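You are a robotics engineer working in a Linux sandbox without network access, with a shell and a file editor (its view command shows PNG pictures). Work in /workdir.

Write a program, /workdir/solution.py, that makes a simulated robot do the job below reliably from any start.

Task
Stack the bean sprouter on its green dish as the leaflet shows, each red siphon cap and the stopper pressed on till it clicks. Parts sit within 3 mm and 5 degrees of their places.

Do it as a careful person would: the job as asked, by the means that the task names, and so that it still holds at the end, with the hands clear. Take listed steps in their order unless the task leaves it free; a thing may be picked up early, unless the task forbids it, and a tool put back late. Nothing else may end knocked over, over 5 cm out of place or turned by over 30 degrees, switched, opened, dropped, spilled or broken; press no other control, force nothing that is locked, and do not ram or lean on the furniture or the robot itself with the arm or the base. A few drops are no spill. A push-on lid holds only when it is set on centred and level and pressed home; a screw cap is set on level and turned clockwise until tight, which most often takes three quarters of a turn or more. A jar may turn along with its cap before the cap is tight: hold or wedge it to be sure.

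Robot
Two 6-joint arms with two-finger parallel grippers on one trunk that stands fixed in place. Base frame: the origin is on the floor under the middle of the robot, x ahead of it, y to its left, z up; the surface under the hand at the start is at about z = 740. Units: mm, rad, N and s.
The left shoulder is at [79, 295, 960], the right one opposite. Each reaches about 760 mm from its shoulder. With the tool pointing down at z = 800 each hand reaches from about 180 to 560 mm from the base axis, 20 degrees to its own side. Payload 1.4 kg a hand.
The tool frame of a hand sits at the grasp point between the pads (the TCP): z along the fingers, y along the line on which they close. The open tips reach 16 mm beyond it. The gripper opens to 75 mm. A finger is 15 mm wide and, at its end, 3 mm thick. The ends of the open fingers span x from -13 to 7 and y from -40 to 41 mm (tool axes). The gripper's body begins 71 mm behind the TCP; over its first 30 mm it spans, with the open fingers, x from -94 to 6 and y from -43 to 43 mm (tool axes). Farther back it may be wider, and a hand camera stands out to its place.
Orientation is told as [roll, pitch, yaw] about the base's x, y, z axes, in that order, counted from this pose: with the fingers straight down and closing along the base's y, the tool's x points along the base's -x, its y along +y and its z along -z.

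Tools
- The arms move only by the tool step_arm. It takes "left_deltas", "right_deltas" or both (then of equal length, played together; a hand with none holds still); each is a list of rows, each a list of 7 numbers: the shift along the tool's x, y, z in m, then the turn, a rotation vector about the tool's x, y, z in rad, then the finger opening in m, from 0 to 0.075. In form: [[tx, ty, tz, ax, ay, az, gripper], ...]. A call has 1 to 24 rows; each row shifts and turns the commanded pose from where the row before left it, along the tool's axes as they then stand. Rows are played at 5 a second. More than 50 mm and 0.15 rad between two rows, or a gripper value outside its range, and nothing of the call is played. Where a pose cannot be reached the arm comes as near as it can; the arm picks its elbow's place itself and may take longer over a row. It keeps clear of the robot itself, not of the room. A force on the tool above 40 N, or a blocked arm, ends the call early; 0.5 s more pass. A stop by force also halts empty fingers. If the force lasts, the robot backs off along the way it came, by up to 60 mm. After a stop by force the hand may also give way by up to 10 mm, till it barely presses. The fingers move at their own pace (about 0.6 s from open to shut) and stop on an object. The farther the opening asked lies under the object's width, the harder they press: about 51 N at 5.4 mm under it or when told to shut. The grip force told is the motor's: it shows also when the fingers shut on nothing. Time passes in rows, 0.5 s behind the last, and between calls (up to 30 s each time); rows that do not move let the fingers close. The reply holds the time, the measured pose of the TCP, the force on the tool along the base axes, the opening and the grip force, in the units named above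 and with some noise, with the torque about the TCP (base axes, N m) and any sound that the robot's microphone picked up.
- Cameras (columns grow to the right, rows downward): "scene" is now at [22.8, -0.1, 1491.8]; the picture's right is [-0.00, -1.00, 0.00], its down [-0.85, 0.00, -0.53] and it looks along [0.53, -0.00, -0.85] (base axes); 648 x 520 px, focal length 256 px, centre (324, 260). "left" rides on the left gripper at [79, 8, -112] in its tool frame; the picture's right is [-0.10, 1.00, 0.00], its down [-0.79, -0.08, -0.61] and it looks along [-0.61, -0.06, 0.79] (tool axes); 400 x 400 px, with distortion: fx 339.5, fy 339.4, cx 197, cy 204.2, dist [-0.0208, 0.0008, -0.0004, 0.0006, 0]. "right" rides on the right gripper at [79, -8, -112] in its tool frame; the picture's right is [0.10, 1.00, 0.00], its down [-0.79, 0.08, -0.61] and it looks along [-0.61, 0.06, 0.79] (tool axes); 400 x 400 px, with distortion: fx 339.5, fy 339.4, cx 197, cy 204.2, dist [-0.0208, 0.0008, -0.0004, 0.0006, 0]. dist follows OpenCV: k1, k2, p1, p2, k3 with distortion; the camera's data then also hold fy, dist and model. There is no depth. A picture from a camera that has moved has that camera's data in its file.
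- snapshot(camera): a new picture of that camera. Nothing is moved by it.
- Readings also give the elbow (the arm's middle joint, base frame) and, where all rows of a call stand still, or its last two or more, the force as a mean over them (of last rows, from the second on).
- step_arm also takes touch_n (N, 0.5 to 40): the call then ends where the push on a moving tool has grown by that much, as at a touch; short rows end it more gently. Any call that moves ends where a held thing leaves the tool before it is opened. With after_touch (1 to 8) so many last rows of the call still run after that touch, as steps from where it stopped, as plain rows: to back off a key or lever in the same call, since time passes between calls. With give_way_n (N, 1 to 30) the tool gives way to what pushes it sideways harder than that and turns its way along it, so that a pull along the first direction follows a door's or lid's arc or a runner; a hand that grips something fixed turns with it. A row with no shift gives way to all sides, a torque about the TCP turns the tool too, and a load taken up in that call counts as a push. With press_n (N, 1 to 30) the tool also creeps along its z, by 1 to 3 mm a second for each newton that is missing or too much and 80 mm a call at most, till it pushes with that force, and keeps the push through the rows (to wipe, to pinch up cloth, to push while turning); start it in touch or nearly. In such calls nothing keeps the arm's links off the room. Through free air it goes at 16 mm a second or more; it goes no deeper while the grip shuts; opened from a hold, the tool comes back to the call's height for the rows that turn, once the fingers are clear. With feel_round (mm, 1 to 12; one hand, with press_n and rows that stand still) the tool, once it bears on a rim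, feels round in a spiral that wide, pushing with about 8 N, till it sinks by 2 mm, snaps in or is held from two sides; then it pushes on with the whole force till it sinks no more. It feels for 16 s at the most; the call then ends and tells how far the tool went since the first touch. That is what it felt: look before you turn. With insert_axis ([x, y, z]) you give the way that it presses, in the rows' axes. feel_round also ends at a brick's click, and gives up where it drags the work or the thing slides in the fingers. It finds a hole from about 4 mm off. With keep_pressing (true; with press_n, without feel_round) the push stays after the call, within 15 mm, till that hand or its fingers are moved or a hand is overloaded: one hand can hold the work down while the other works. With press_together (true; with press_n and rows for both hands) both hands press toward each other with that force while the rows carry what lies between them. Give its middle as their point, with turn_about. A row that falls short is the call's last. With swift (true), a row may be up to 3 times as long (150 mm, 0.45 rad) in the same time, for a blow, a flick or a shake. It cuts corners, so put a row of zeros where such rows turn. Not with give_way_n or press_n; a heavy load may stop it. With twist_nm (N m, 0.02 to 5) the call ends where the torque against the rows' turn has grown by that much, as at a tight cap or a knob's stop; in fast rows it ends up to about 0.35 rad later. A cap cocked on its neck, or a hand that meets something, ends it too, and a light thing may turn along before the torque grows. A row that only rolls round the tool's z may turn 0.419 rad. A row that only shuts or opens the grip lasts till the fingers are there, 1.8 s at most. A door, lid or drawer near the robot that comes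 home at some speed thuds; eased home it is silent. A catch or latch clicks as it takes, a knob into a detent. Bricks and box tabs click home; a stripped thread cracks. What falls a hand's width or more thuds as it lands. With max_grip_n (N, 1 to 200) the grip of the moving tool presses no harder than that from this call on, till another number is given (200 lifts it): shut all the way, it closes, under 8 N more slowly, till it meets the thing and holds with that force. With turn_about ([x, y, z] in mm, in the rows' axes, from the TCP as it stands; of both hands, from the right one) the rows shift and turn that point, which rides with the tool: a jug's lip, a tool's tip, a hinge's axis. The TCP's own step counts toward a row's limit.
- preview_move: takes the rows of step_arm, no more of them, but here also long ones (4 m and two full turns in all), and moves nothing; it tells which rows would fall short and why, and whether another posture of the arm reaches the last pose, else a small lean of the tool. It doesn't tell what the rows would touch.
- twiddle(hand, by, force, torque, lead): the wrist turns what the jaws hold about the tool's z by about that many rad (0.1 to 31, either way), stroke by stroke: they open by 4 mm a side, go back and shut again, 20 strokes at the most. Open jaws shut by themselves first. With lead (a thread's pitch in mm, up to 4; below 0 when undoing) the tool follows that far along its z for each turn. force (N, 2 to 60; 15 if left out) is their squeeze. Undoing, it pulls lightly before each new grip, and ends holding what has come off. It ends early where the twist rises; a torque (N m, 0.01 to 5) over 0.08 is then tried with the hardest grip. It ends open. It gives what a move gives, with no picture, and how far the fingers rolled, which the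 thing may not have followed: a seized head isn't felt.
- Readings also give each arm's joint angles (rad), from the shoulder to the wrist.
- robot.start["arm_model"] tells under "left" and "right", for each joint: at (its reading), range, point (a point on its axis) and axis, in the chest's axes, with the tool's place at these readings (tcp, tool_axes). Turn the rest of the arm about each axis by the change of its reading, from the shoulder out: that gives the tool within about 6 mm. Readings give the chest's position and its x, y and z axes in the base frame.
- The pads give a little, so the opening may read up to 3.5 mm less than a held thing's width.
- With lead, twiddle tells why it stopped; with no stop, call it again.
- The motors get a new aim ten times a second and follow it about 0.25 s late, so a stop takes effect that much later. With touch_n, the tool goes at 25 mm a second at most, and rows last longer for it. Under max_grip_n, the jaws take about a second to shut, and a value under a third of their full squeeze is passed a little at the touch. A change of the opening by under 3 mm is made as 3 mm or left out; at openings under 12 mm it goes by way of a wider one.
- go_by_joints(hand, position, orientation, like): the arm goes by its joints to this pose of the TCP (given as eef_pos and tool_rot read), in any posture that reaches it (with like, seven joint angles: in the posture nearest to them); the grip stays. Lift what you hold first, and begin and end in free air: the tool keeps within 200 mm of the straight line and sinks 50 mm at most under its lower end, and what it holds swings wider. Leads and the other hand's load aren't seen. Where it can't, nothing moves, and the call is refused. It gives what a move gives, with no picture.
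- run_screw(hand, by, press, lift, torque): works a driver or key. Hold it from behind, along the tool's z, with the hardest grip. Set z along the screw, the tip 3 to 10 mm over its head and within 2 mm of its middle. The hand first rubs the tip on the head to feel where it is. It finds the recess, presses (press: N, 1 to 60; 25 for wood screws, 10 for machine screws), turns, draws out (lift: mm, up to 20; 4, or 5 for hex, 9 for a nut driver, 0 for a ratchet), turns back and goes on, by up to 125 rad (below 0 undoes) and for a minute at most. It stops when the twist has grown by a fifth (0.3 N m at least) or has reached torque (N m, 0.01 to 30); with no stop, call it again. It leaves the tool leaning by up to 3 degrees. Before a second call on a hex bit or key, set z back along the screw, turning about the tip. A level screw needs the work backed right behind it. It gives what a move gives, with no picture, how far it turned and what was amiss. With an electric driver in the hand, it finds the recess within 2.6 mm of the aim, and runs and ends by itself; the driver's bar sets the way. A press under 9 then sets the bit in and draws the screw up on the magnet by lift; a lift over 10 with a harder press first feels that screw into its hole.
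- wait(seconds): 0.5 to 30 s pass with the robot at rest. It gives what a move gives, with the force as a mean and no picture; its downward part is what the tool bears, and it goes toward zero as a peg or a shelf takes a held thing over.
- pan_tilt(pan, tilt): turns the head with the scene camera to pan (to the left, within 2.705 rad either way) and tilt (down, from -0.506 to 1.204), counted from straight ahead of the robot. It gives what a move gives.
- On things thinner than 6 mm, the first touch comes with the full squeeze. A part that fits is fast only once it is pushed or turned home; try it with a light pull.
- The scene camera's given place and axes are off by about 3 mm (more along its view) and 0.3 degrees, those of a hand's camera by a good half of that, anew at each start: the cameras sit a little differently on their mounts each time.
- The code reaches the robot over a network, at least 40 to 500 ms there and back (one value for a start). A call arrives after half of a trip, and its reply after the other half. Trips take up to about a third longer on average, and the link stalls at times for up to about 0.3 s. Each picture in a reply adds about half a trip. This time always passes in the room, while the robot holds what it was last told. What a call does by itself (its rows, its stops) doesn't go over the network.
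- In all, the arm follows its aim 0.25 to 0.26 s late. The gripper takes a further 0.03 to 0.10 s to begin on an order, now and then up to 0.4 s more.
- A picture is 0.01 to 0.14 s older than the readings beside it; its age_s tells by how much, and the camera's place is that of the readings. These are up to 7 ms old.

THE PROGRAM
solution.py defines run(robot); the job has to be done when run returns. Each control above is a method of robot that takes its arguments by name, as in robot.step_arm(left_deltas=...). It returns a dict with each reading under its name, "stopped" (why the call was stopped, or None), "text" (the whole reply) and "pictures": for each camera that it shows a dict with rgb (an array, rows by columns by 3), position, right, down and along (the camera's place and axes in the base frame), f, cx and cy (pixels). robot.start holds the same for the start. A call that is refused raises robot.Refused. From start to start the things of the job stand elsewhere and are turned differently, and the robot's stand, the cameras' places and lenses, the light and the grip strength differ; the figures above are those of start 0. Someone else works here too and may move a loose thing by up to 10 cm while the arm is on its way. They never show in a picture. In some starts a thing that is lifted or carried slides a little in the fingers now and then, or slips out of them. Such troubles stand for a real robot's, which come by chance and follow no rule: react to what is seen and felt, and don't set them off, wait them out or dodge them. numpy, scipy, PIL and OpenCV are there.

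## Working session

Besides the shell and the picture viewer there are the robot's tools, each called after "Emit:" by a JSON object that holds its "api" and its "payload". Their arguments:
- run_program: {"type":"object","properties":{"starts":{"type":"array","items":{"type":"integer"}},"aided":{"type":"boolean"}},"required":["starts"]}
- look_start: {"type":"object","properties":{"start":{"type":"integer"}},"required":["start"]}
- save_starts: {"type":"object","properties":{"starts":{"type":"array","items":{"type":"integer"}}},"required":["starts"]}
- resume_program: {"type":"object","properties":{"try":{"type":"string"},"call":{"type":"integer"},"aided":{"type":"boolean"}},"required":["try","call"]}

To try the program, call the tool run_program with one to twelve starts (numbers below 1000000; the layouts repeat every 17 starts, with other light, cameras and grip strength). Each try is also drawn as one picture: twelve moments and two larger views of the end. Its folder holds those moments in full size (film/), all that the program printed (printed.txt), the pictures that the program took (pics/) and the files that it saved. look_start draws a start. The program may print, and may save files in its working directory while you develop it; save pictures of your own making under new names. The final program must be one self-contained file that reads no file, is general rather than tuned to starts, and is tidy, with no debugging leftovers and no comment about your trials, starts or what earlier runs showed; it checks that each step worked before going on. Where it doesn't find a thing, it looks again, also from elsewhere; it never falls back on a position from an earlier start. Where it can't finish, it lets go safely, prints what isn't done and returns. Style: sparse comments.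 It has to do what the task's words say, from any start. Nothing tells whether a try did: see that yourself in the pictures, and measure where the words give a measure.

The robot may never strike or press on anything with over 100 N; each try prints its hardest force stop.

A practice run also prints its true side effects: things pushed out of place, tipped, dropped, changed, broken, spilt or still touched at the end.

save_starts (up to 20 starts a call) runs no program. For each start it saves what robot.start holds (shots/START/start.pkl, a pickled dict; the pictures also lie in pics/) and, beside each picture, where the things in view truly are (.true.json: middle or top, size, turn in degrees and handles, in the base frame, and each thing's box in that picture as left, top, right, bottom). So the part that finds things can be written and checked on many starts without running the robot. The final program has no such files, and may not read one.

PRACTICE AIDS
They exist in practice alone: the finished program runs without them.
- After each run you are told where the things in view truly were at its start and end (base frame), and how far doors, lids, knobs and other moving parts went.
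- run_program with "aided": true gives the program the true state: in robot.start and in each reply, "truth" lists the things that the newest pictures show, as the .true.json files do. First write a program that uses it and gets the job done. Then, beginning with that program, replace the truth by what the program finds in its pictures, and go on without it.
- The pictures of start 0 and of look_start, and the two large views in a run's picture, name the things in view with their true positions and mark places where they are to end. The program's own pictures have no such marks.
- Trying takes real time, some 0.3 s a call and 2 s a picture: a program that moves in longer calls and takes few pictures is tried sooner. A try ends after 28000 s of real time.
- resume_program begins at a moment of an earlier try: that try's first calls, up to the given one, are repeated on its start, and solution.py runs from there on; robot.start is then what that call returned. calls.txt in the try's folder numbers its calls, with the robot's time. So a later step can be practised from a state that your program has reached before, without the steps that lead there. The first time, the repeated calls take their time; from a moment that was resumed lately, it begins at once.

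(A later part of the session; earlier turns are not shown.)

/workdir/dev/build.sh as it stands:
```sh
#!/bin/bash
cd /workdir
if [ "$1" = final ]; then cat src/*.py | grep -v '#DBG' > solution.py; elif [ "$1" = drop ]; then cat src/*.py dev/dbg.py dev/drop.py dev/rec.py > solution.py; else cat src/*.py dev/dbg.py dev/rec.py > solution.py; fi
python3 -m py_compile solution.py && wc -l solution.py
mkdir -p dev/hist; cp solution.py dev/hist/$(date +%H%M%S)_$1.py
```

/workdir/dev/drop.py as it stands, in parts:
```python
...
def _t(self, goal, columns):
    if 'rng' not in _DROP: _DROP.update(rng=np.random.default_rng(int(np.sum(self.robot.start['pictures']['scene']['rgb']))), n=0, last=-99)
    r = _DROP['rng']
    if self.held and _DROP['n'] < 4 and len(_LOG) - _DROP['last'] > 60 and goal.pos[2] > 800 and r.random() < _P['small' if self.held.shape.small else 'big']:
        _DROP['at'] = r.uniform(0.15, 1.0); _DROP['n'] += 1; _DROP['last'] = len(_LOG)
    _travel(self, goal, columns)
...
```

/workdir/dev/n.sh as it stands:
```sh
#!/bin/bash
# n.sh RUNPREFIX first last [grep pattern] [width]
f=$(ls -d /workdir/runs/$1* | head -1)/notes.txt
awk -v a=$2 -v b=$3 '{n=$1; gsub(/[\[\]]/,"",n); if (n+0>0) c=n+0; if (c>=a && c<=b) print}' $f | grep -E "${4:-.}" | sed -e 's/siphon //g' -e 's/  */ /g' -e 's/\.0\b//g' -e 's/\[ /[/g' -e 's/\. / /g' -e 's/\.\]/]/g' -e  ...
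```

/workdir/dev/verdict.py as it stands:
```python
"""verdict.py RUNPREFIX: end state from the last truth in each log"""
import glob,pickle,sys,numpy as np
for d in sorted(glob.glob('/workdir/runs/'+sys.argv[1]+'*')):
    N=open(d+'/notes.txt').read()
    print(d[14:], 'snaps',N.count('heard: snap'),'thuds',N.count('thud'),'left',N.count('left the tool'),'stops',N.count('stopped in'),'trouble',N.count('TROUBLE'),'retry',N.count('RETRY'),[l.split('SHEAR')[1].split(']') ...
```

Emit:
{"api": "run_program", "payload": {"starts": [85,86,87,88,89,90,91,92,93], "aided": true}}

```text
start 85: the program ran to its end; ended at 723 s after 450 calls; force stops 0; side effects: none; picture: runs/024_start85/film.png
truly, at the start (base frame, mm): sprouter dish middle [596.0, 84.0, 760.0], turned -179.0 degrees; sprouting tray middle [404.0, 274.0, 762.0], turned -109.0 degrees; sprouting tray middle [645.0, 252.0, 762.0], turned 70.0 degrees; sprouting tray middle [594.0, -196.0, 762.0], turned 13.0 degrees; sprouter lid middle [401.0, -212.0, 753.0], turned 124.0 degrees; siphon cap middle [436.0, 153.0, 751.0], turned -67.0 degrees; siphon cap middle [364.0, 121.0, 751.0], turned 53.0 degrees; siphon cap middle [503.0, -50.0, 751.0], turned 4.0 degrees; sprouter stopper middle [456.0, 87.0, 752.0], turned 174.0 degrees; squeezer strainer middle [390.0, -400.0, 754.0], turned -90.0 degrees
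truly, at the end (base frame, mm): sprouter dish middle [438.0, -38.0, 760.0], turned 144.0 degrees; sprouting tray middle [437.0, -37.0, 795.0], turned -141.0 degrees; sprouting tray middle [436.0, -36.0, 869.0], turned -2.0 degrees; sprouting tray middle [436.0, -37.0, 832.0], turned 35.0 degrees; sprouter lid middle [436.0, -36.0, 897.0], turned 144.0 degrees; sprouter stopper middle [436.0, -36.0, 912.0], turned -130.0 degrees; lemon cone middle [360.0, -510.0, 765.0], turned -90.0 degrees; lime cone middle [360.0, -600.0, 757.0], turned -90.0 degrees; squeezer strainer middle [390.0, -400.0, 754.0], turned -90.0 degrees; squeezer jug middle [480.0, -520.0, 774.0], turned -90.0 degrees; squeezer cover middle [580.0, -410.0, 777.0], turned -90.0 degrees

start 86: the program ran to its end; ended at 779 s after 418 calls; force stops 0; side effects: none; picture: runs/024_start86/film.png
truly, at the start (base frame, mm): sprouter dish middle [540.0, -38.0, 760.0], turned 81.0 degrees; sprouting tray middle [310.0, 171.0, 762.0], turned -78.0 degrees; sprouting tray middle [530.0, 203.0, 762.0], turned 81.0 degrees; sprouting tray middle [579.0, -238.0, 762.0], turned 16.0 degrees; sprouter lid middle [342.0, -198.0, 753.0], turned -84.0 degrees; siphon cap middle [339.0, -89.0, 751.0], turned -102.0 degrees; siphon cap middle [332.0, 57.0, 751.0], turned 108.0 degrees; siphon cap middle [355.0, -308.0, 751.0], turned -38.0 degrees; sprouter stopper middle [386.0, -53.0, 752.0], turned -134.0 degrees; squeezer strainer middle [340.0, -450.0, 754.0], turned -90.0 degrees; squeezer cover middle [530.0, -460.0, 777.0], turned -90.0 degrees
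truly, at the end (base frame, mm): sprouter dish middle [432.0, -10.0, 760.0], turned 92.0 degrees; sprouting tray middle [431.0, -10.0, 795.0], turned -83.0 degrees; sprouting tray middle [430.0, -10.0, 832.0], turned 59.0 degrees; sprouting tray middle [431.0, -9.0, 869.0], turned 45.0 degrees; sprouter lid middle [432.0, -9.0, 897.0], turned -65.0 degrees; sprouter stopper middle [432.0, -9.0, 912.0], turned -123.0 degrees; lemon cone middle [310.0, -560.0, 765.0], turned -90.0 degrees; squeezer strainer middle [340.0, -450.0, 754.0], turned -90.0 degrees; lime cone middle [310.0, -650.0, 757.0], turned -90.0 degrees; squeezer jug middle [430.0, -570.0, 774.0], turned -90.0 degrees; squeezer cover middle [530.0, -460.0, 777.0], turned -90.0 degrees

start 87: the program ran to its end; ended at 738 s after 408 calls; force stops 0; side effects: none; picture: runs/024_start87/film.png
truly, at the start (base frame, mm): sprouter dish middle [510.0, 70.0, 760.0], turned -90.0 degrees; sprouting tray middle [397.0, 276.0, 762.0], turned -5.0 degrees; sprouting tray middle [607.0, 351.0, 762.0], turned 32.0 degrees; sprouting tray middle [634.0, -119.0, 762.0], turned -59.0 degrees; sprouter lid middle [425.0, -168.0, 753.0], turned -179.0 degrees; siphon cap middle [622.0, 84.0, 751.0], turned -59.0 degrees; siphon cap middle [529.0, 217.0, 751.0], turned -1.0 degrees; siphon cap middle [699.0, 181.0, 751.0], turned 168.0 degrees; sprouter stopper middle [300.0, 100.0, 752.0], turned 57.0 degrees; squeezer strainer middle [390.0, -350.0, 754.0], turned -90.0 degrees
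truly, at the end (base frame, mm): sprouter dish middle [419.0, 2.0, 760.0], turned -94.0 degrees; sprouting tray middle [419.0, 2.0, 795.0], turned -30.0 degrees; sprouting tray middle [418.0, 3.0, 832.0], turned -22.0 degrees; sprouting tray middle [419.0, 2.0, 869.0], turned -23.0 degrees; sprouter lid middle [419.0, 2.0, 897.0], turned -158.0 degrees; sprouter stopper middle [419.0, 2.0, 912.0], turned 39.0 degrees; lemon cone middle [360.0, -460.0, 765.0], turned -90.0 degrees; lime cone middle [360.0, -550.0, 757.0], turned -90.0 degrees; squeezer strainer middle [390.0, -350.0, 754.0], turned -90.0 degrees; squeezer jug middle [480.0, -470.0, 774.0], turned -90.0 degrees; squeezer cover middle [580.0, -360.0, 777.0], turned -90.0 degrees

start 88: the program ran to its end; ended at 894 s after 441 calls; force stops 0; side effects: none; picture: runs/024_start88/film.png
truly, at the start (base frame, mm): sprouter dish middle [558.0, 103.0, 760.0], turned -120.0 degrees; sprouting tray middle [388.0, 312.0, 762.0], turned 155.0 degrees; sprouting tray middle [567.0, 326.0, 762.0], turned -89.0 degrees; sprouting tray middle [613.0, -101.0, 762.0], turned 72.0 degrees; sprouter lid middle [359.0, -115.0, 753.0], turned 35.0 degrees; siphon cap middle [559.0, 222.0, 751.0], turned -178.0 degrees; siphon cap middle [304.0, 9.0, 751.0], turned 66.0 degrees; siphon cap middle [379.0, 91.0, 751.0], turned 169.0 degrees; sprouter stopper middle [488.0, -182.0, 752.0], turned 96.0 degrees; squeezer strainer middle [390.0, -350.0, 754.0], turned -90.0 degrees; lemon cone middle [360.0, -460.0, 765.0], turned -90.0 degrees
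truly, at the end (base frame, mm): sprouter dish middle [468.0, 18.0, 760.0], turned -135.0 degrees; sprouting tray middle [467.0, 18.0, 795.0], turned 130.0 degrees; sprouting tray middle [466.0, 18.0, 832.0], turned -116.0 degrees; sprouting tray middle [467.0, 17.0, 869.0], turned 116.0 degrees; sprouter lid middle [466.0, 18.0, 897.0], turned 54.0 degrees; sprouter stopper middle [466.0, 18.0, 912.0], turned 116.0 degrees; lemon cone middle [360.0, -460.0, 765.0], turned -90.0 degrees; lime cone middle [360.0, -550.0, 757.0], turned -90.0 degrees; squeezer strainer middle [390.0, -350.0, 754.0], turned -90.0 degrees; squeezer jug middle [480.0, -470.0, 774.0], turned -90.0 degrees; squeezer cover middle [580.0, -360.0, 777.0], turned -90.0 degrees
[221] the tray is not where it was

start 89: the program ran to its end; ended at 827 s after 462 calls; force stops 0; side effects: none; picture: runs/024_start89/film.png
truly, at the start (base frame, mm): sprouter dish middle [636.0, 54.0, 760.0], turned 86.0 degrees; sprouting tray middle [441.0, 295.0, 762.0], turned 139.0 degrees; sprouting tray middle [655.0, 274.0, 762.0], turned -123.0 degrees; sprouting tray middle [675.0, -137.0, 762.0], turned 14.0 degrees; sprouter lid middle [493.0, -154.0, 753.0], turned 172.0 degrees; siphon cap middle [410.0, 13.0, 751.0], turned -157.0 degrees; siphon cap middle [438.0, 129.0, 751.0], turned 142.0 degrees; siphon cap middle [390.0, 81.0, 751.0], turned -114.0 degrees; sprouter stopper middle [474.0, 12.0, 752.0], turned -110.0 degrees; squeezer strainer middle [440.0, -350.0, 754.0], turned -90.0 degrees; lemon cone middle [410.0, -460.0, 765.0], turned -90.0 degrees
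truly, at the end (base frame, mm): sprouter dish middle [425.0, -12.0, 760.0], turned 56.0 degrees; sprouting tray middle [424.0, -12.0, 795.0], turned 113.0 degrees; sprouting tray middle [423.0, -11.0, 832.0], turned -178.0 degrees; sprouting tray middle [424.0, -11.0, 869.0], turned 56.0 degrees; sprouter lid middle [425.0, -11.0, 897.0], turned -169.0 degrees; sprouter stopper middle [425.0, -11.0, 912.0], turned -113.0 degrees; lemon cone middle [410.0, -460.0, 765.0], turned -90.0 degrees; lime cone middle [410.0, -550.0, 757.0], turned -90.0 degrees; squeezer strainer middle [440.0, -350.0, 754.0], turned -90.0 degrees; squeezer jug middle [530.0, -470.0, 774.0], turned -90.0 degrees

start 90: the program ran to its end; ended at 745 s after 413 calls; force stops 0; side effects: none; picture: runs/024_start90/film.png
truly, at the start (base frame, mm): sprouter dish middle [511.0, 131.0, 760.0], turned -90.0 degrees; sprouting tray middle [394.0, 380.0, 762.0], turned -3.0 degrees; sprouting tray middle [584.0, 299.0, 762.0], turned -106.0 degrees; sprouting tray middle [646.0, -103.0, 762.0], turned 106.0 degrees; sprouter lid middle [375.0, -60.0, 753.0], turned -112.0 degrees; siphon cap middle [379.0, 279.0, 751.0], turned -31.0 degrees; siphon cap middle [509.0, -21.0, 751.0], turned -133.0 degrees; siphon cap middle [526.0, -106.0, 751.0], turned -88.0 degrees; sprouter stopper middle [381.0, 193.0, 752.0], turned 178.0 degrees; lemon cone middle [360.0, -410.0, 765.0], turned -90.0 degrees; lime cone middle [360.0, -500.0, 757.0], turned -90.0 degrees; squeezer strainer middle [390.0, -300.0, 754.0], turned -90.0 degrees; squeezer jug middle [480.0, -420.0, 774.0], turned -90.0 degrees; squeezer cover middle [580.0, -310.0, 777.0], turned -90.0 degrees
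truly, at the end (base frame, mm): sprouter dish middle [458.0, 84.0, 760.0], turned -88.0 degrees; sprouting tray middle [457.0, 83.0, 795.0], turned -35.0 degrees; sprouting tray middle [457.0, 83.0, 832.0], turned -133.0 degrees; sprouting tray middle [457.0, 84.0, 869.0], turned 142.0 degrees; sprouter lid middle [458.0, 85.0, 897.0], turned -92.0 degrees; sprouter stopper middle [458.0, 85.0, 912.0], turned -163.0 degrees; lime cone middle [360.0, -500.0, 757.0], turned -90.0 degrees; lemon cone middle [360.0, -410.0, 765.0], turned -90.0 degrees; squeezer jug middle [480.0, -420.0, 774.0], turned -90.0 degrees; squeezer strainer middle [390.0, -300.0, 754.0], turned -90.0 degrees; squeezer cover middle [580.0, -310.0, 777.0], turned -90.0 degrees

start 91: the program ran to its end; ended at 719 s after 403 calls; force stops 0; side effects: none; picture: runs/024_start91/film.png
truly, at the start (base frame, mm): sprouter dish middle [503.0, 38.0, 760.0], turned -2.0 degrees; sprouting tray middle [311.0, 301.0, 762.0], turned -11.0 degrees; sprouting tray middle [515.0, 353.0, 762.0], turned -31.0 degrees; sprouting tray middle [559.0, -176.0, 762.0], turned 108.0 degrees; sprouter lid middle [354.0, -175.0, 753.0], turned 31.0 degrees; siphon cap middle [330.0, 38.0, 751.0], turned -86.0 degrees; siphon cap middle [622.0, 151.0, 751.0], turned 18.0 degrees; siphon cap middle [289.0, 122.0, 751.0], turned -21.0 degrees; sprouter stopper middle [407.0, 139.0, 752.0], turned 153.0 degrees; squeezer strainer middle [340.0, -350.0, 754.0], turned -90.0 degrees; squeezer cover middle [530.0, -360.0, 777.0], turned -90.0 degrees; lemon cone middle [310.0, -460.0, 765.0], turned -90.0 degrees; squeezer jug middle [430.0, -470.0, 774.0], turned -90.0 degrees
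truly, at the end (base frame, mm): sprouter dish middle [451.0, -3.0, 760.0], turned -17.0 degrees; sprouting tray middle [450.0, -1.0, 795.0], turned -35.0 degrees; sprouting tray middle [448.0, -1.0, 832.0], turned -71.0 degrees; sprouting tray middle [449.0, -1.0, 869.0], turned 80.0 degrees; sprouter lid middle [450.0, 0.0, 897.0], turned 46.0 degrees; sprouter stopper middle [450.0, 0.0, 912.0], turned 97.0 degrees; lemon cone middle [310.0, -460.0, 765.0], turned -90.0 degrees; lime cone middle [310.0, -550.0, 757.0], turned -90.0 degrees; squeezer strainer middle [340.0, -350.0, 754.0], turned -90.0 degrees; squeezer jug middle [430.0, -470.0, 774.0], turned -90.0 degrees; squeezer cover middle [530.0, -360.0, 777.0], turned -90.0 degrees

start 92: the program ran to its end; ended at 812 s after 442 calls; force stops 0; side effects: none; picture: runs/024_start92/film.png
truly, at the start (base frame, mm): sprouter dish middle [598.0, -52.0, 760.0], turned 26.0 degrees; sprouting tray middle [417.0, 121.0, 762.0], turned 91.0 degrees; sprouting tray middle [610.0, 233.0, 762.0], turned 75.0 degrees; sprouting tray middle [589.0, -241.0, 762.0], turned -177.0 degrees; sprouter lid middle [425.0, -307.0, 753.0], turned 12.0 degrees; siphon cap middle [468.0, 4.0, 751.0], turned 100.0 degrees; siphon cap middle [468.0, -157.0, 751.0], turned 168.0 degrees; siphon cap middle [389.0, -50.0, 751.0], turned 136.0 degrees; sprouter stopper middle [461.0, -64.0, 752.0], turned 85.0 degrees; squeezer strainer middle [440.0, -450.0, 754.0], turned -90.0 degrees; squeezer cover middle [630.0, -460.0, 777.0], turned -90.0 degrees
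truly, at the end (base frame, mm): sprouter dish middle [506.0, -17.0, 760.0], turned 50.0 degrees; sprouting tray middle [504.0, -18.0, 832.0], turned 88.0 degrees; sprouting tray middle [504.0, -17.0, 869.0], turned 49.0 degrees; sprouting tray middle [505.0, -18.0, 795.0], turned -149.0 degrees; sprouter lid middle [505.0, -18.0, 897.0], turned 45.0 degrees; sprouter stopper middle [505.0, -18.0, 912.0], turned 85.0 degrees; lemon cone middle [410.0, -560.0, 765.0], turned -90.0 degrees; squeezer strainer middle [440.0, -450.0, 754.0], turned -90.0 degrees; lime cone middle [410.0, -650.0, 757.0], turned -90.0 degrees; squeezer jug middle [530.0, -570.0, 774.0], turned -90.0 degrees; squeezer cover middle [630.0, -460.0, 777.0], turned -90.0 degrees

start 93: the program ran to its end; ended at 673 s after 391 calls; force stops 0; side effects: none; picture: runs/024_start93/film.png
truly, at the start (base frame, mm): sprouter dish middle [547.0, 52.0, 760.0], turned -67.0 degrees; sprouting tray middle [302.0, 242.0, 762.0], turned -5.0 degrees; sprouting tray middle [524.0, 246.0, 762.0], turned 26.0 degrees; sprouting tray middle [523.0, -254.0, 762.0], turned 92.0 degrees; sprouter lid middle [344.0, -228.0, 753.0], turned 73.0 degrees; siphon cap middle [300.0, -63.0, 751.0], turned -117.0 degrees; siphon cap middle [411.0, 123.0, 751.0], turned 31.0 degrees; siphon cap middle [341.0, 86.0, 751.0], turned 129.0 degrees; sprouter stopper middle [361.0, -23.0, 752.0], turned 164.0 degrees; squeezer strainer middle [340.0, -400.0, 754.0], turned -90.0 degrees; squeezer cover middle [530.0, -410.0, 777.0], turned -90.0 degrees
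truly, at the end (base frame, mm): sprouter dish middle [480.0, 19.0, 760.0], turned -95.0 degrees; sprouting tray middle [479.0, 19.0, 795.0], turned -12.0 degrees; sprouting tray middle [478.0, 19.0, 869.0], turned -15.0 degrees; sprouting tray middle [478.0, 19.0, 832.0], turned 125.0 degrees; sprouter lid middle [480.0, 19.0, 897.0], turned 96.0 degrees; sprouter stopper middle [480.0, 19.0, 912.0], turned 177.0 degrees; lemon cone middle [310.0, -510.0, 765.0], turned -90.0 degrees; lime cone middle [310.0, -600.0, 757.0], turned -90.0 degrees; squeezer strainer middle [340.0, -400.0, 754.0], turned -90.0 degrees; squeezer jug middle [430.0, -520.0, 774.0], turned -90.0 degrees; squeezer cover middle [530.0, -410.0, 777.0], turned -90.0 degrees
```

View /workdir/runs/024_start91/film.png

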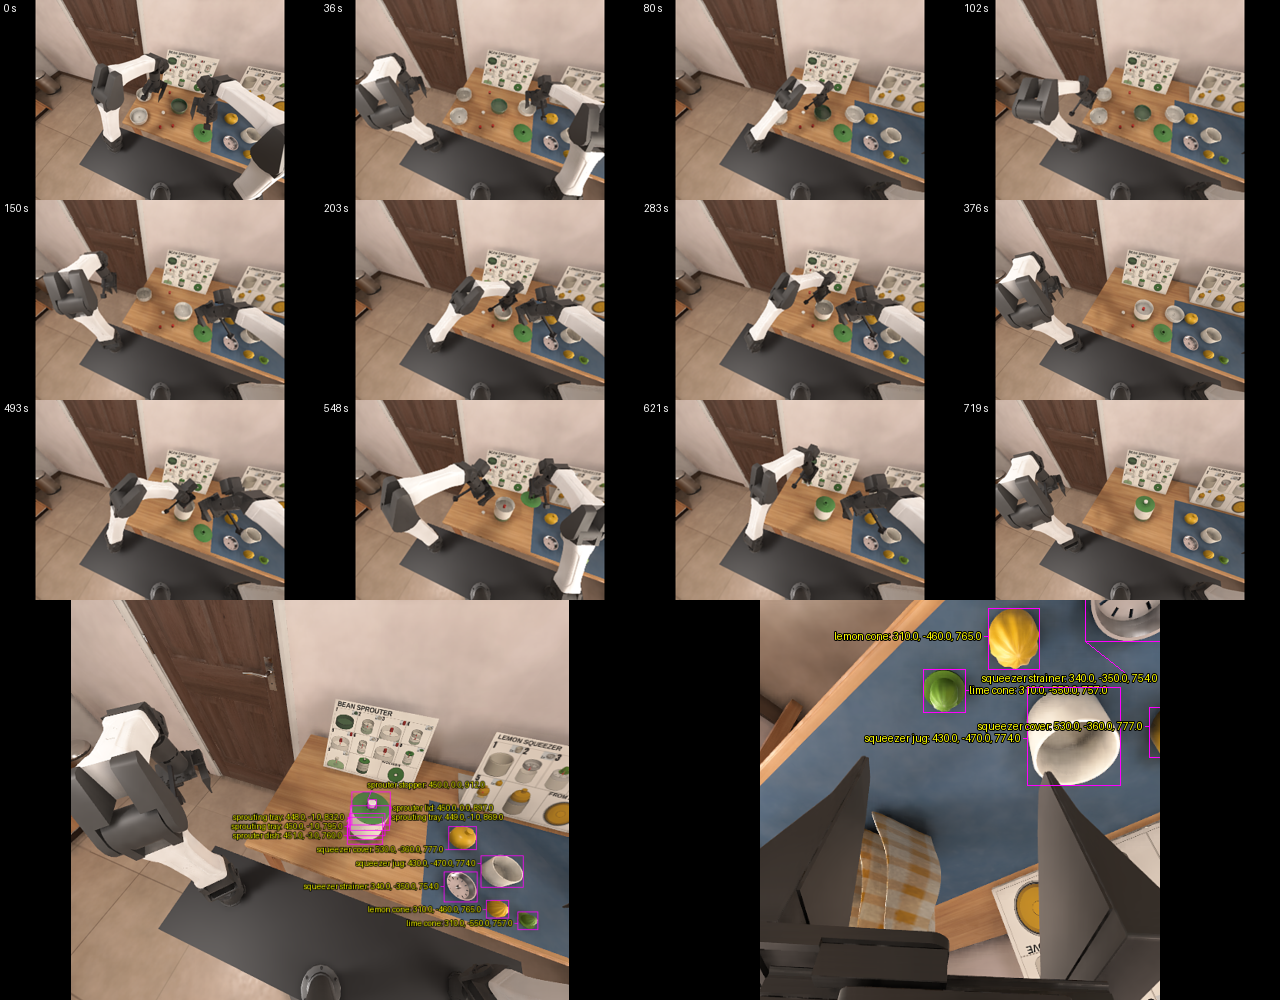

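```bash
cd /workdir && python3 dev/verdict.py 024; ls runs/024_start91 runs/024_start91/film; du -sh runs; df -h /workdir | tail -1
```

```text
024_start85 snaps 4 thuds 0 left 0 stops 0 trouble 0 retry 0 [' [-2.3  2.9]', ' [ 0.3 -1.7]', ' [-0.4  1.6]']
024_start86 snaps 4 thuds 0 left 0 stops 0 trouble 0 retry 0 [' [-3.3 -1.4]', ' [0.4 1.4]']
024_start87 snaps 4 thuds 0 left 0 stops 0 trouble 0 retry 0 [' [-1.3  1.4]', ' [ 0.5 -1.3]']
024_start88 snaps 4 thuds 0 left 0 stops 0 trouble 1 retry 0 [' [-2.4  0.5]', ' [ 1.2 -1. ]', ' [-0.8 -0.6]']
024_start89 snaps 4 thuds 0 left 0 stops 0 trouble 0 retry 0 [' [-3.1  0.3]', ' [0.9 0.5]']
024_start90 snaps 4 thuds 0 left 0 stops 0 trouble 0 retry 0 [' [-2.3 -0.1]', ' [0.5 1. ]']
024_start91 snaps 4 thuds 0 left 0 stops 0 trouble 0 retry 0 [' [-2.  -0.7]', ' [0.2 1.3]']
024_start92 snaps 4 thuds 0 left 0 stops 0 trouble 0 retry 0 [' [-1.5  0.6]', ' [ 0.3 -0.3]']
024_start93 snaps 4 thuds 0 left 0 stops 0 trouble 0 retry 0 [' [-2.1 -0.9]', ' [ 0.8 -0.7]']
runs/024_start91:
calls.txt
film
film.png
log.pkl
notes.txt
pics
printed.txt
solution.py

runs/024_start91/film:
00_0s.png
01_36s.png
02_80s.png
03_102s.png
04_150s.png
05_203s.png
06_283s.png
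07_376s.png
08_493s.png
09_548s.png
10_621s.png
11_719s.png
5.5G	runs
/dev/vda        252G  7.0G   75G   9% /
```

```bash
cd /workdir && for d in runs/0{0,1,2}*; do f=$d/notes.txt; [ -f $f ] || f=$d/printed.txt; if grep -q -E "left the tool|slipped" $f 2>/dev/null && ! grep -q "TEST DROP" $f; then echo "== $d"; grep -E "PICK|pick|left the tool|slipped" $f | grep -B1 -E "left the tool|slipped" | cut -c1-170 | head -6; fi; done 2>/dev/null | head -120; ls runs | wc -l
```

```text
== runs/018_start53
[4] PICK dish [506.8  69.8 740. ] tilt[0. 0.] m0.98 left [ 0. 15.  0.] 0.50
[16]    !! ['stopped in row 7 (left hand): the held thing left the tool; the commanded pose is now the measured one'] t=36.6
[16] TROUBLE the left arm stopped: the part has slipped out
== runs/020_start62
[4] PICK dish [575.9 -45.3 740. ] tilt[0. 0.] m0.98 right [-20.  25.   0.] 1.25
[16]    !! ['stopped in row 7 (right hand): the held thing left the tool; the commanded pose is now the measured one'] t=36.4
[16] TROUBLE the right arm stopped: the part has slipped out
--
[436] PICK lid [ 385.5 -270.5  740. ] tilt[0. 0.] m0.93 right [ 0. 30.  0.] 1.52
[452]    !! ['stopped in row 13 (right hand): the held thing left the tool; the commanded pose is now the measured one'] t=808.0
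== runs/020_start68
[25] PICK dish [594.3  84.2 740. ] tilt[0. 0.] m0.98 left [20. 25.  0.] 1.50
[36]    !! ['stopped in row 7 (left hand): the held thing left the tool; the commanded pose is now the measured one'] t=86.4
[36] TROUBLE the left arm stopped: the part has slipped out
82
```

```bash
cd /workdir && ls runs | tr '\n' ' '; echo; grep -l -E "left the tool" runs/*/calls.txt runs/*/notes.txt runs/*/printed.txt 2>/dev/null; python3 dev/verdict.py 018; python3 dev/verdict.py 019; python3 dev/verdict.py 020;  grep -h "TROUBLE" runs/01[89]*/notes.txt runs/020*/notes.txt runs/024*/notes.txt | sed 's/^\[[0-9]*\] //' | sort | uniq -c
```

```text
002_start15 003_start15 004_start13 004_start9 005_start8 006_start8 007_start8 008_start17 008_start18 008_start19 008_start20 008_start21 008_start22 008_start23 008_start24 008_start25 008_start26 008_start27 008_start28 009_start29 009_start30 009_start31 009_start32 009_start33 010_start23 011_start23 012_start23 013_start34 013_start35 013_start36 013_start37 013_start38 013_start39 013_start41 013_start42 014_start23 015_start23 016_start43 016_start44 016_start45 016_start46 016_start47 016_start48 016_start49 016_start50 016_start51 016_start55 017_start23 018_start52 018_start53 018_start54 019_start52 019_start56 020_start57 020_start58 020_start59 020_start60 020_start61 020_start62 020_start63 020_start64 020_start65 020_start66 020_start67 020_start68 021_start69 021_start70 021_start71 021_start73 022_start71 023_start70 023_start74 023_start81 024_start85 024_start86 024_start87 024_start88 024_start89 024_start90 024_start91 024_start92 024_start93 
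runs/018_start53/notes.txt
runs/020_start62/notes.txt
runs/020_start68/notes.txt
runs/021_start69/notes.txt
018_start52 snaps 4 thuds 0 left 0 stops 0 trouble 2 retry 9 [' [-3.7 -0. ]', ' [0.7 0.3]']
018_start53 snaps 4 thuds 0 left 1 stops 1 trouble 1 retry 0 [' [-3.   1.8]', ' [-0.2  0.9]']
018_start54 snaps 4 thuds 0 left 0 stops 0 trouble 1 retry 0 [' [-1.8  1.8]', ' [-0.  -0.9]']
019_start52 snaps 4 thuds 0 left 0 stops 0 trouble 0 retry 1 [' [-3.1 -0.1]', ' [-0.4  0.3]']
019_start56 snaps 4 thuds 0 left 0 stops 0 trouble 0 retry 0 [' [-0.6 -0.7]']
020_start57 snaps 4 thuds 0 left 0 stops 0 trouble 1 retry 0 [' [-0.1  1.8]', ' [-0.6 -0.8]']
020_start58 snaps 4 thuds 0 left 0 stops 0 trouble 1 retry 0 [' [-3.1 -1.5]', ' [-0.  -0.3]']
020_start59 snaps 4 thuds 0 left 0 stops 0 trouble 1 retry 0 [' [-3.1 -0.6]', ' [-1.1 -0.7]']
020_start60 snaps 4 thuds 0 left 0 stops 0 trouble 0 retry 0 [' [-1.6 -0.7]', ' [-1.6  0.7]', ' [-0.2  0.5]']
020_start61 snaps 4 thuds 0 left 0 stops 0 trouble 0 retry 0 [' [-2.3 -2.6]', ' [-0.5  0.2]']
020_start62 snaps 4 thuds 0 left 2 stops 2 trouble 6 retry 0 [' [-0.3 -1.7]', ' [ 0.9 -0.2]']
020_start63 snaps 4 thuds 0 left 0 stops 0 trouble 1 retry 0 [' [-1.5  0.9]', ' [-0.4 -0.7]']
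020_start64 snaps 4 thuds 0 left 0 stops 0 trouble 0 retry 0 [' [-2.1  0.3]', ' [-0.6  0.4]']
020_start65 snaps 4 thuds 0 left 0 stops 0 trouble 2 retry 0 [' [-2.6 -2.7]', ' [0.1 0.2]']
020_start66 snaps 4 thuds 0 left 0 stops 0 trouble 0 retry 0 [' [-1.8  1.2]', ' [-0.3 -0.9]']
020_start67 snaps 4 thuds 0 left 0 stops 0 trouble 0 retry 0 [' [-3.  -0.3]', ' [ 0.  -0.2]']
020_start68 snaps 4 thuds 0 left 1 stops 1 trouble 1 retry 0 [' [-0.9 -1.4]', ' [-0.4 -0.1]']
      2 TROUBLE no click was heard
      1 TROUBLE the grip on the dish failed
      2 TROUBLE the grip on the siphon cap failed
      1 TROUBLE the grip on the tray failed
      2 TROUBLE the left arm stopped: the part has slipped out
      2 TROUBLE the right arm stopped: the part has slipped out
      3 TROUBLE the siphon cap is not where it was
      1 TROUBLE the stopper is not where it was
      2 TROUBLE the tray does not go in
      2 TROUBLE the tray is not where it was
```

```bash
cd /workdir && for d in runs/01[89]* runs/020* runs/024*; do grep -H "  held" $d/notes.txt | awk '{for(i=1;i<=NF;i++) if($i=="moved" && ($(i+1)>4 || $(i+2)>4)) print}' | sed -e 's/runs\///' -e 's/\/notes.txt//' -e 's/  */ /g'; done | cut -c1-170 | head -60
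```

```text
018_start52:[16] held dish [ 5.7 62.3 29.2] tilt[-20.5 -0.9] m0.72 moved 4.40 1.28 3.80
018_start52:[208] held tray [ 2.3 63.4 32.7] tilt[-19.8 -1.1] m0.93 moved 7.17 1.18 3.80
018_start52:[289] held tray [ 2.7 63.8 32.1] tilt[-19.8 -1.7] m0.86 moved 6.31 1.71 3.20
018_start52:[381] held tray [ 3.3 63.7 33.2] tilt[-20.1 -1.7] m0.93 moved 7.46 1.69 3.50
018_start53:[29] held dish [ 0.2 -62.4 32.4] tilt[-14.4 0.5] m0.79 moved 4.20 0.88 4.40
018_start53:[58] held tray [ 1.6 -63.4 33.6] tilt[-15.4 0.9] m0.94 moved 4.90 1.07 4.00
018_start53:[97] held siphon cap [ 2.5 1.4 27.5] tilt[-17.5 -1.4] m0.85 moved 5.18 2.34 19.10
018_start53:[130] held tray [ 4.7 -63.3 33.9] tilt[-20. 0.7] m0.95 moved 5.28 0.84 3.90
018_start53:[289] held lid [ 8.7 3.2 39.4] tilt[-19.5 -0. ] m0.97 moved 5.76 0.26 30.90
018_start54:[34] held siphon cap [10.2 -1.7 22.9] tilt[-22.7 0.7] m0.98 moved 5.49 1.97 19.70
018_start54:[63] held tray [ 0.2 -67.1 36.2] tilt[-14.4 1.8] m0.87 moved 5.76 1.75 3.50
018_start54:[143] held tray [ -0.3 -67. 35.9] tilt[-14. 1.4] m0.83 moved 6.18 1.72 4.20
019_start52:[17] held dish [ 5.7 62.4 29.2] tilt[-20.5 -1. ] m0.74 moved 4.50 1.19 4.20
019_start52:[66] held tray [ 2.1 -67. 33.2] tilt[-15.8 2.4] m0.86 moved 5.15 2.60 3.20
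019_start52:[228] held tray [ 2. 63.5 32.5] tilt[-19.7 -1.1] m0.95 moved 6.40 1.41 3.80
019_start56:[196] held tray [18.7 63. 30. ] tilt[-32.5 0.2] m0.86 moved 5.25 0.64 3.80
020_start57:[44] held tray [ 1. -67.5 36.2] tilt[-13.8 1.4] m0.87 moved 4.87 1.49 4.10
020_start58:[86] held dish [13.5 61.8 28. ] tilt[-29.1 0.4] m0.73 moved 4.17 0.21 3.50
020_start59:[33] held dish [ 4.3 -63.9 34.4] tilt[-19.3 0.1] m0.75 moved 5.66 0.64 4.40
020_start59:[61] held tray [ -1.5 -66.2 36.8] tilt[-14.4 2.1] m0.86 moved 9.21 1.86 3.60
020_start59:[137] held tray [ 3.5 63.8 33.2] tilt[-19.9 -0.7] m0.86 moved 4.71 0.93 4.10
020_start59:[213] held tray [ 2.8 -64.9 34.7] tilt[-19.6 0.5] m0.91 moved 4.68 0.28 3.90
020_start60:[38] held dish [ 0.3 -62.5 29.9] tilt[-15. 0.8] m0.79 moved 6.18 0.47 4.00
020_start60:[66] held tray [ 1.5 -63.6 34.5] tilt[-15.5 0.9] m0.94 moved 5.99 1.07 4.00
020_start60:[140] held tray [ 0.9 -63.7 32.7] tilt[-15.4 1.2] m0.93 moved 6.36 1.17 3.70
020_start61:[38] held dish [ 12.4 -65.7 24.1] tilt[-29.5 2.2] m0.74 moved 4.13 1.56 3.70
020_start61:[221] held tray [14.6 66.4 27.2] tilt[-33.8 -1.3] m0.74 moved 6.16 1.65 3.70
020_start61:[299] held lid [15.6 1.5 39.5] tilt[-28.2 0.1] m0.96 moved 7.94 0.42 31.80
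020_start62:[58] held tray [ 5.9 -64.7 31.6] tilt[-25.6 1.1] m0.92 moved 4.73 2.04 4.20
020_start62:[188] held tray [ 5.3 -64.6 32.8] tilt[-24.1 0.9] m0.90 moved 4.61 0.83 3.80
020_start62:[236] held siphon cap [12.7 0.1 24.1] tilt[-27.3 -1.4] m0.95 moved 6.05 1.57 18.90
020_start63:[227] held tray [ 19.7 -67.5 30.9] tilt[-33.1 0.5] m0.84 moved 5.75 0.41 3.80
020_start64:[34] held dish [ 0.2 -63.7 32.1] tilt[-14.3 0.3] m0.77 moved 4.81 0.72 4.40
020_start64:[83] held tray [ 1.2 -66. 37.9] tilt[-15.7 1.8] m0.85 moved 6.09 1.84 4.10
020_start64:[155] held tray [ 0.4 -65.2 31.7] tilt[-15.2 1.9] m0.86 moved 6.72 2.13 3.30
020_start65:[67] held siphon cap [ 9.8 -2.5 24.3] tilt[-28. -0.] m0.82 moved 4.48 0.86 19.60
020_start67:[34] held dish [ 4.5 -61.6 29.2] tilt[-20.7 0.4] m0.71 moved 4.22 0.99 4.50
020_start67:[83] held tray [ 7. -62.5 54.8] tilt[-14.5 -0.5] m0.96 moved 19.78 0.86 3.10
020_start67:[175] held tray [ 4.9 67. 32.4] tilt[-15.2 -1. ] m0.97 moved 4.26 1.54 3.80
020_start68:[179] held tray [ 6.1 63.5 34.6] tilt[-19.8 -1.4] m0.93 moved 4.30 1.65 3.10
024_start85:[160] held tray [ 3.5 64.1 31.8] tilt[-19.7 -1.5] m0.92 moved 5.34 1.73 3.40
024_start85:[245] held tray [ 14.1 -66.9 30.1] tilt[-24.1 0.8] m0.94 moved 6.76 0.82 3.10
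024_start86:[231] held tray [ 3.1 62.9 34.3] tilt[-15.3 -0.8] m0.93 moved 4.75 0.95 3.80
024_start87:[219] held tray [19.1 65.1 30.5] tilt[-32.7 0.4] m0.71 moved 5.01 0.45 3.90
024_start88:[72] held tray [ 2.2 -67.1 36.4] tilt[-14.1 2.3] m0.79 moved 4.60 2.53 3.20
024_start88:[352] held stopper [ 9.4 -3.9 31.2] tilt[-24.6 0.2] m0.86 moved 4.27 0.27 24.00
024_start89:[122] held tray [ 8.4 -70.1 27.7] tilt[-16.9 0.5] m0.29 moved 9.36 2.18 4.20
024_start89:[127] held tray [ -0.8 -65.1 32.8] tilt[-17.4 1. ] m0.90 moved 7.87 2.78 4.20
024_start90:[70] held tray [ 2.9 -67.4 33.5] tilt[-15.1 0.7] m0.98 moved 4.70 0.99 3.90
024_start90:[150] held tray [ 3.4 -67.4 34.7] tilt[-15.4 0.5] m0.93 moved 5.53 0.90 3.90
024_start91:[129] held tray [ 8.8 -63.3 32.9] tilt[-15.1 0.6] m0.94 moved 4.03 0.70 3.40
024_start92:[254] held tray [ 16.6 -65.9 30.2] tilt[-28.6 1. ] m0.88 moved 5.55 1.23 3.10
024_start93:[46] held tray [ 1.3 -65.2 37.7] tilt[-14.2 1.7] m0.86 moved 6.27 1.63 3.60
024_start93:[131] held tray [ 6.4 62.5 33.6] tilt[-20. -1.4] m0.76 moved 4.58 1.64 3.90
```

```bash
cd /workdir && sed -i "s/_P = .*/_P = {'small': 0.0, 'big': 0.5}/" dev/drop.py && sed -i "s/_DROP\['n'\] < 4/_DROP['n'] < 3/" dev/drop.py && dev/build.sh drop; dev/n.sh 020_start62 436 500
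```

```text
1405 solution.py
[436] stack 10 0.76 [-0.3 -1.5 0]
[436] survey dish [505.6 -14.3 740] m0.98 | lid [385.5 -270.5 740] m0.93 stopper [538 -228 740] m0.97 149
[436] PICK lid [385.5 -270.5 740] m0.93 right [0 30 0] 1.52
[438] seen lid [382.7 -275.4 738.2] tilt[0.5 0.5] m0.93 lid 383 -271 740 t0
[440] seen lid [382.7 -276.9 738.6] tilt[0.5 0.5] m0.93 lid 383 -271 740 t0
[445] at grasp [-0.3 0.3 0.3] lag [-12.3 -10.4 3.1]
[446] gap 31.40
[448] held lid [10.5 0.3 33.1] tilt[-26.1 -1.4] m0.95 moved 0.85 0.32 31.40
[451] sees left tray [507 -8.4 842.1] tilt[1 -1.1] m0.65 [2.2 0.3 -0] [-8.2 3.9 0]
[452] !! ['stopped in row 13 (right hand): the held thing left the tool; the commanded pose is now the measured one'] t=808
[452] TROUBLE the right arm stopped: the part has slipped out
[457] stack 10 0.76 [-0.3 -1.4 0]
[457] survey dish [505.6 -14.3 740] m0.98 | lid [459.9 -178.4 740] m0.93 stopper [538 -228 740] m0.97 149
[457] PICK lid [459.9 -178.4 740] m0.93 right [0 30 0] 1.62
[459] seen lid [458.2 -179.1 738.6] tilt[0.5 0.3] m0.88 lid 458 -178 740 t0
[461] seen lid [457.8 -178.8 739.2] tilt[0.4 0.3] m0.93 lid 458 -178 740 t0
[463] at grasp [0.7 0.7 0.3] lag [1.3 1 2.9]
[464] gap 31.40
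[466] held lid [12.6 -0.2 31.4] tilt[-28.5 -0] m0.94 moved 1.01 0.38 31.40
[470] sees left tray [506.4 -7.9 842.3] tilt[1 -1.2] m0.68 [2.2 0.3 -0] [-8.2 3.9 0]
[472] held lid [12.7 -0.2 31.4] tilt[-28.5 0.1] m0.98 moved 0.09 0.18 31.40
[473] off [-1.5 -4.4 22.2] lid [504 -18.8 907] tilt[0.1 1.8] m0.75 lag [-1.2 -1.7 -6.5] | tray 507 -14 847 t0 ; lid 505 -17 905 t2
[475] off [-2.6 0.4 16.4] lid [502.9 -13.9 901.2] tilt[0.1 0.7] m0.79 lag [-2.7 -1 -6.6] | tray 507 -14 847 t0 ; lid 504 -13 899 t1
[477] off [-2.1 0.9 17] lid [503.5 -13.4 901.8] tilt[0 0.6] m0.80 lag [-3.8 -1 -3.9] | tray 507 -14 847 t0 ; lid 505 -12 900 t1
[479] off [0.6 2 17.9] lid [506.1 -12.3 902.7] tilt[-0.4 0.1] m0.80 lag [-2.9 0.2 -0.4] | tray 507 -14 847 t0 ; lid 508 -11 901 t1
[481] off [-0.2 1.5 13.3] lid [505.4 -12.8 898.1] tilt[-0.2 0.3] m0.80 lag [-2.2 0.2 -1.8] | tray 507 -14 847 t0 ; lid 507 -13 897 t1
[483] off [-0.3 0.8 11.7] lid [505.2 -13.5 896.5] tilt[0 0.4] m0.81 lag [-2.5 0.9 -3.1] | tray 507 -14 847 t0 ; lid 507 -14 895 t1
[485] lowered [0.4 0.4 0.5] lag [2.9 3.5 7.6]
[489] after (array([3 , -2.2, -1.1]), np.float64(0.8693694193045174)) lid [508.6 -16.5 883.7] tilt[-0.3 0.3] m0.81 tray 507 -14 847 t0 ; lid 508 -15 884 t0
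[494] stack 10 0.88 [2.8 -3.3 0]
[494] survey dish [505.6 -14.3 740] m0.98 | stopper [538 -228 740] m0.97 150
[494] PICK stopper [538 -228 740] m0.97 right [0 30 0] 1.69
[496] seen stopper [531.7 -230.2 736.1] tilt[0 0.2] m0.96 stopper 533 -227 740 t0
[498] seen stopper [531.5 -229.5 736.8] tilt[0 0.6] m0.98 stopper 533 -227 740 t0
[500] at grasp [-0.4 0.5 0.1] lag [0.7 1.4 2.5]
```

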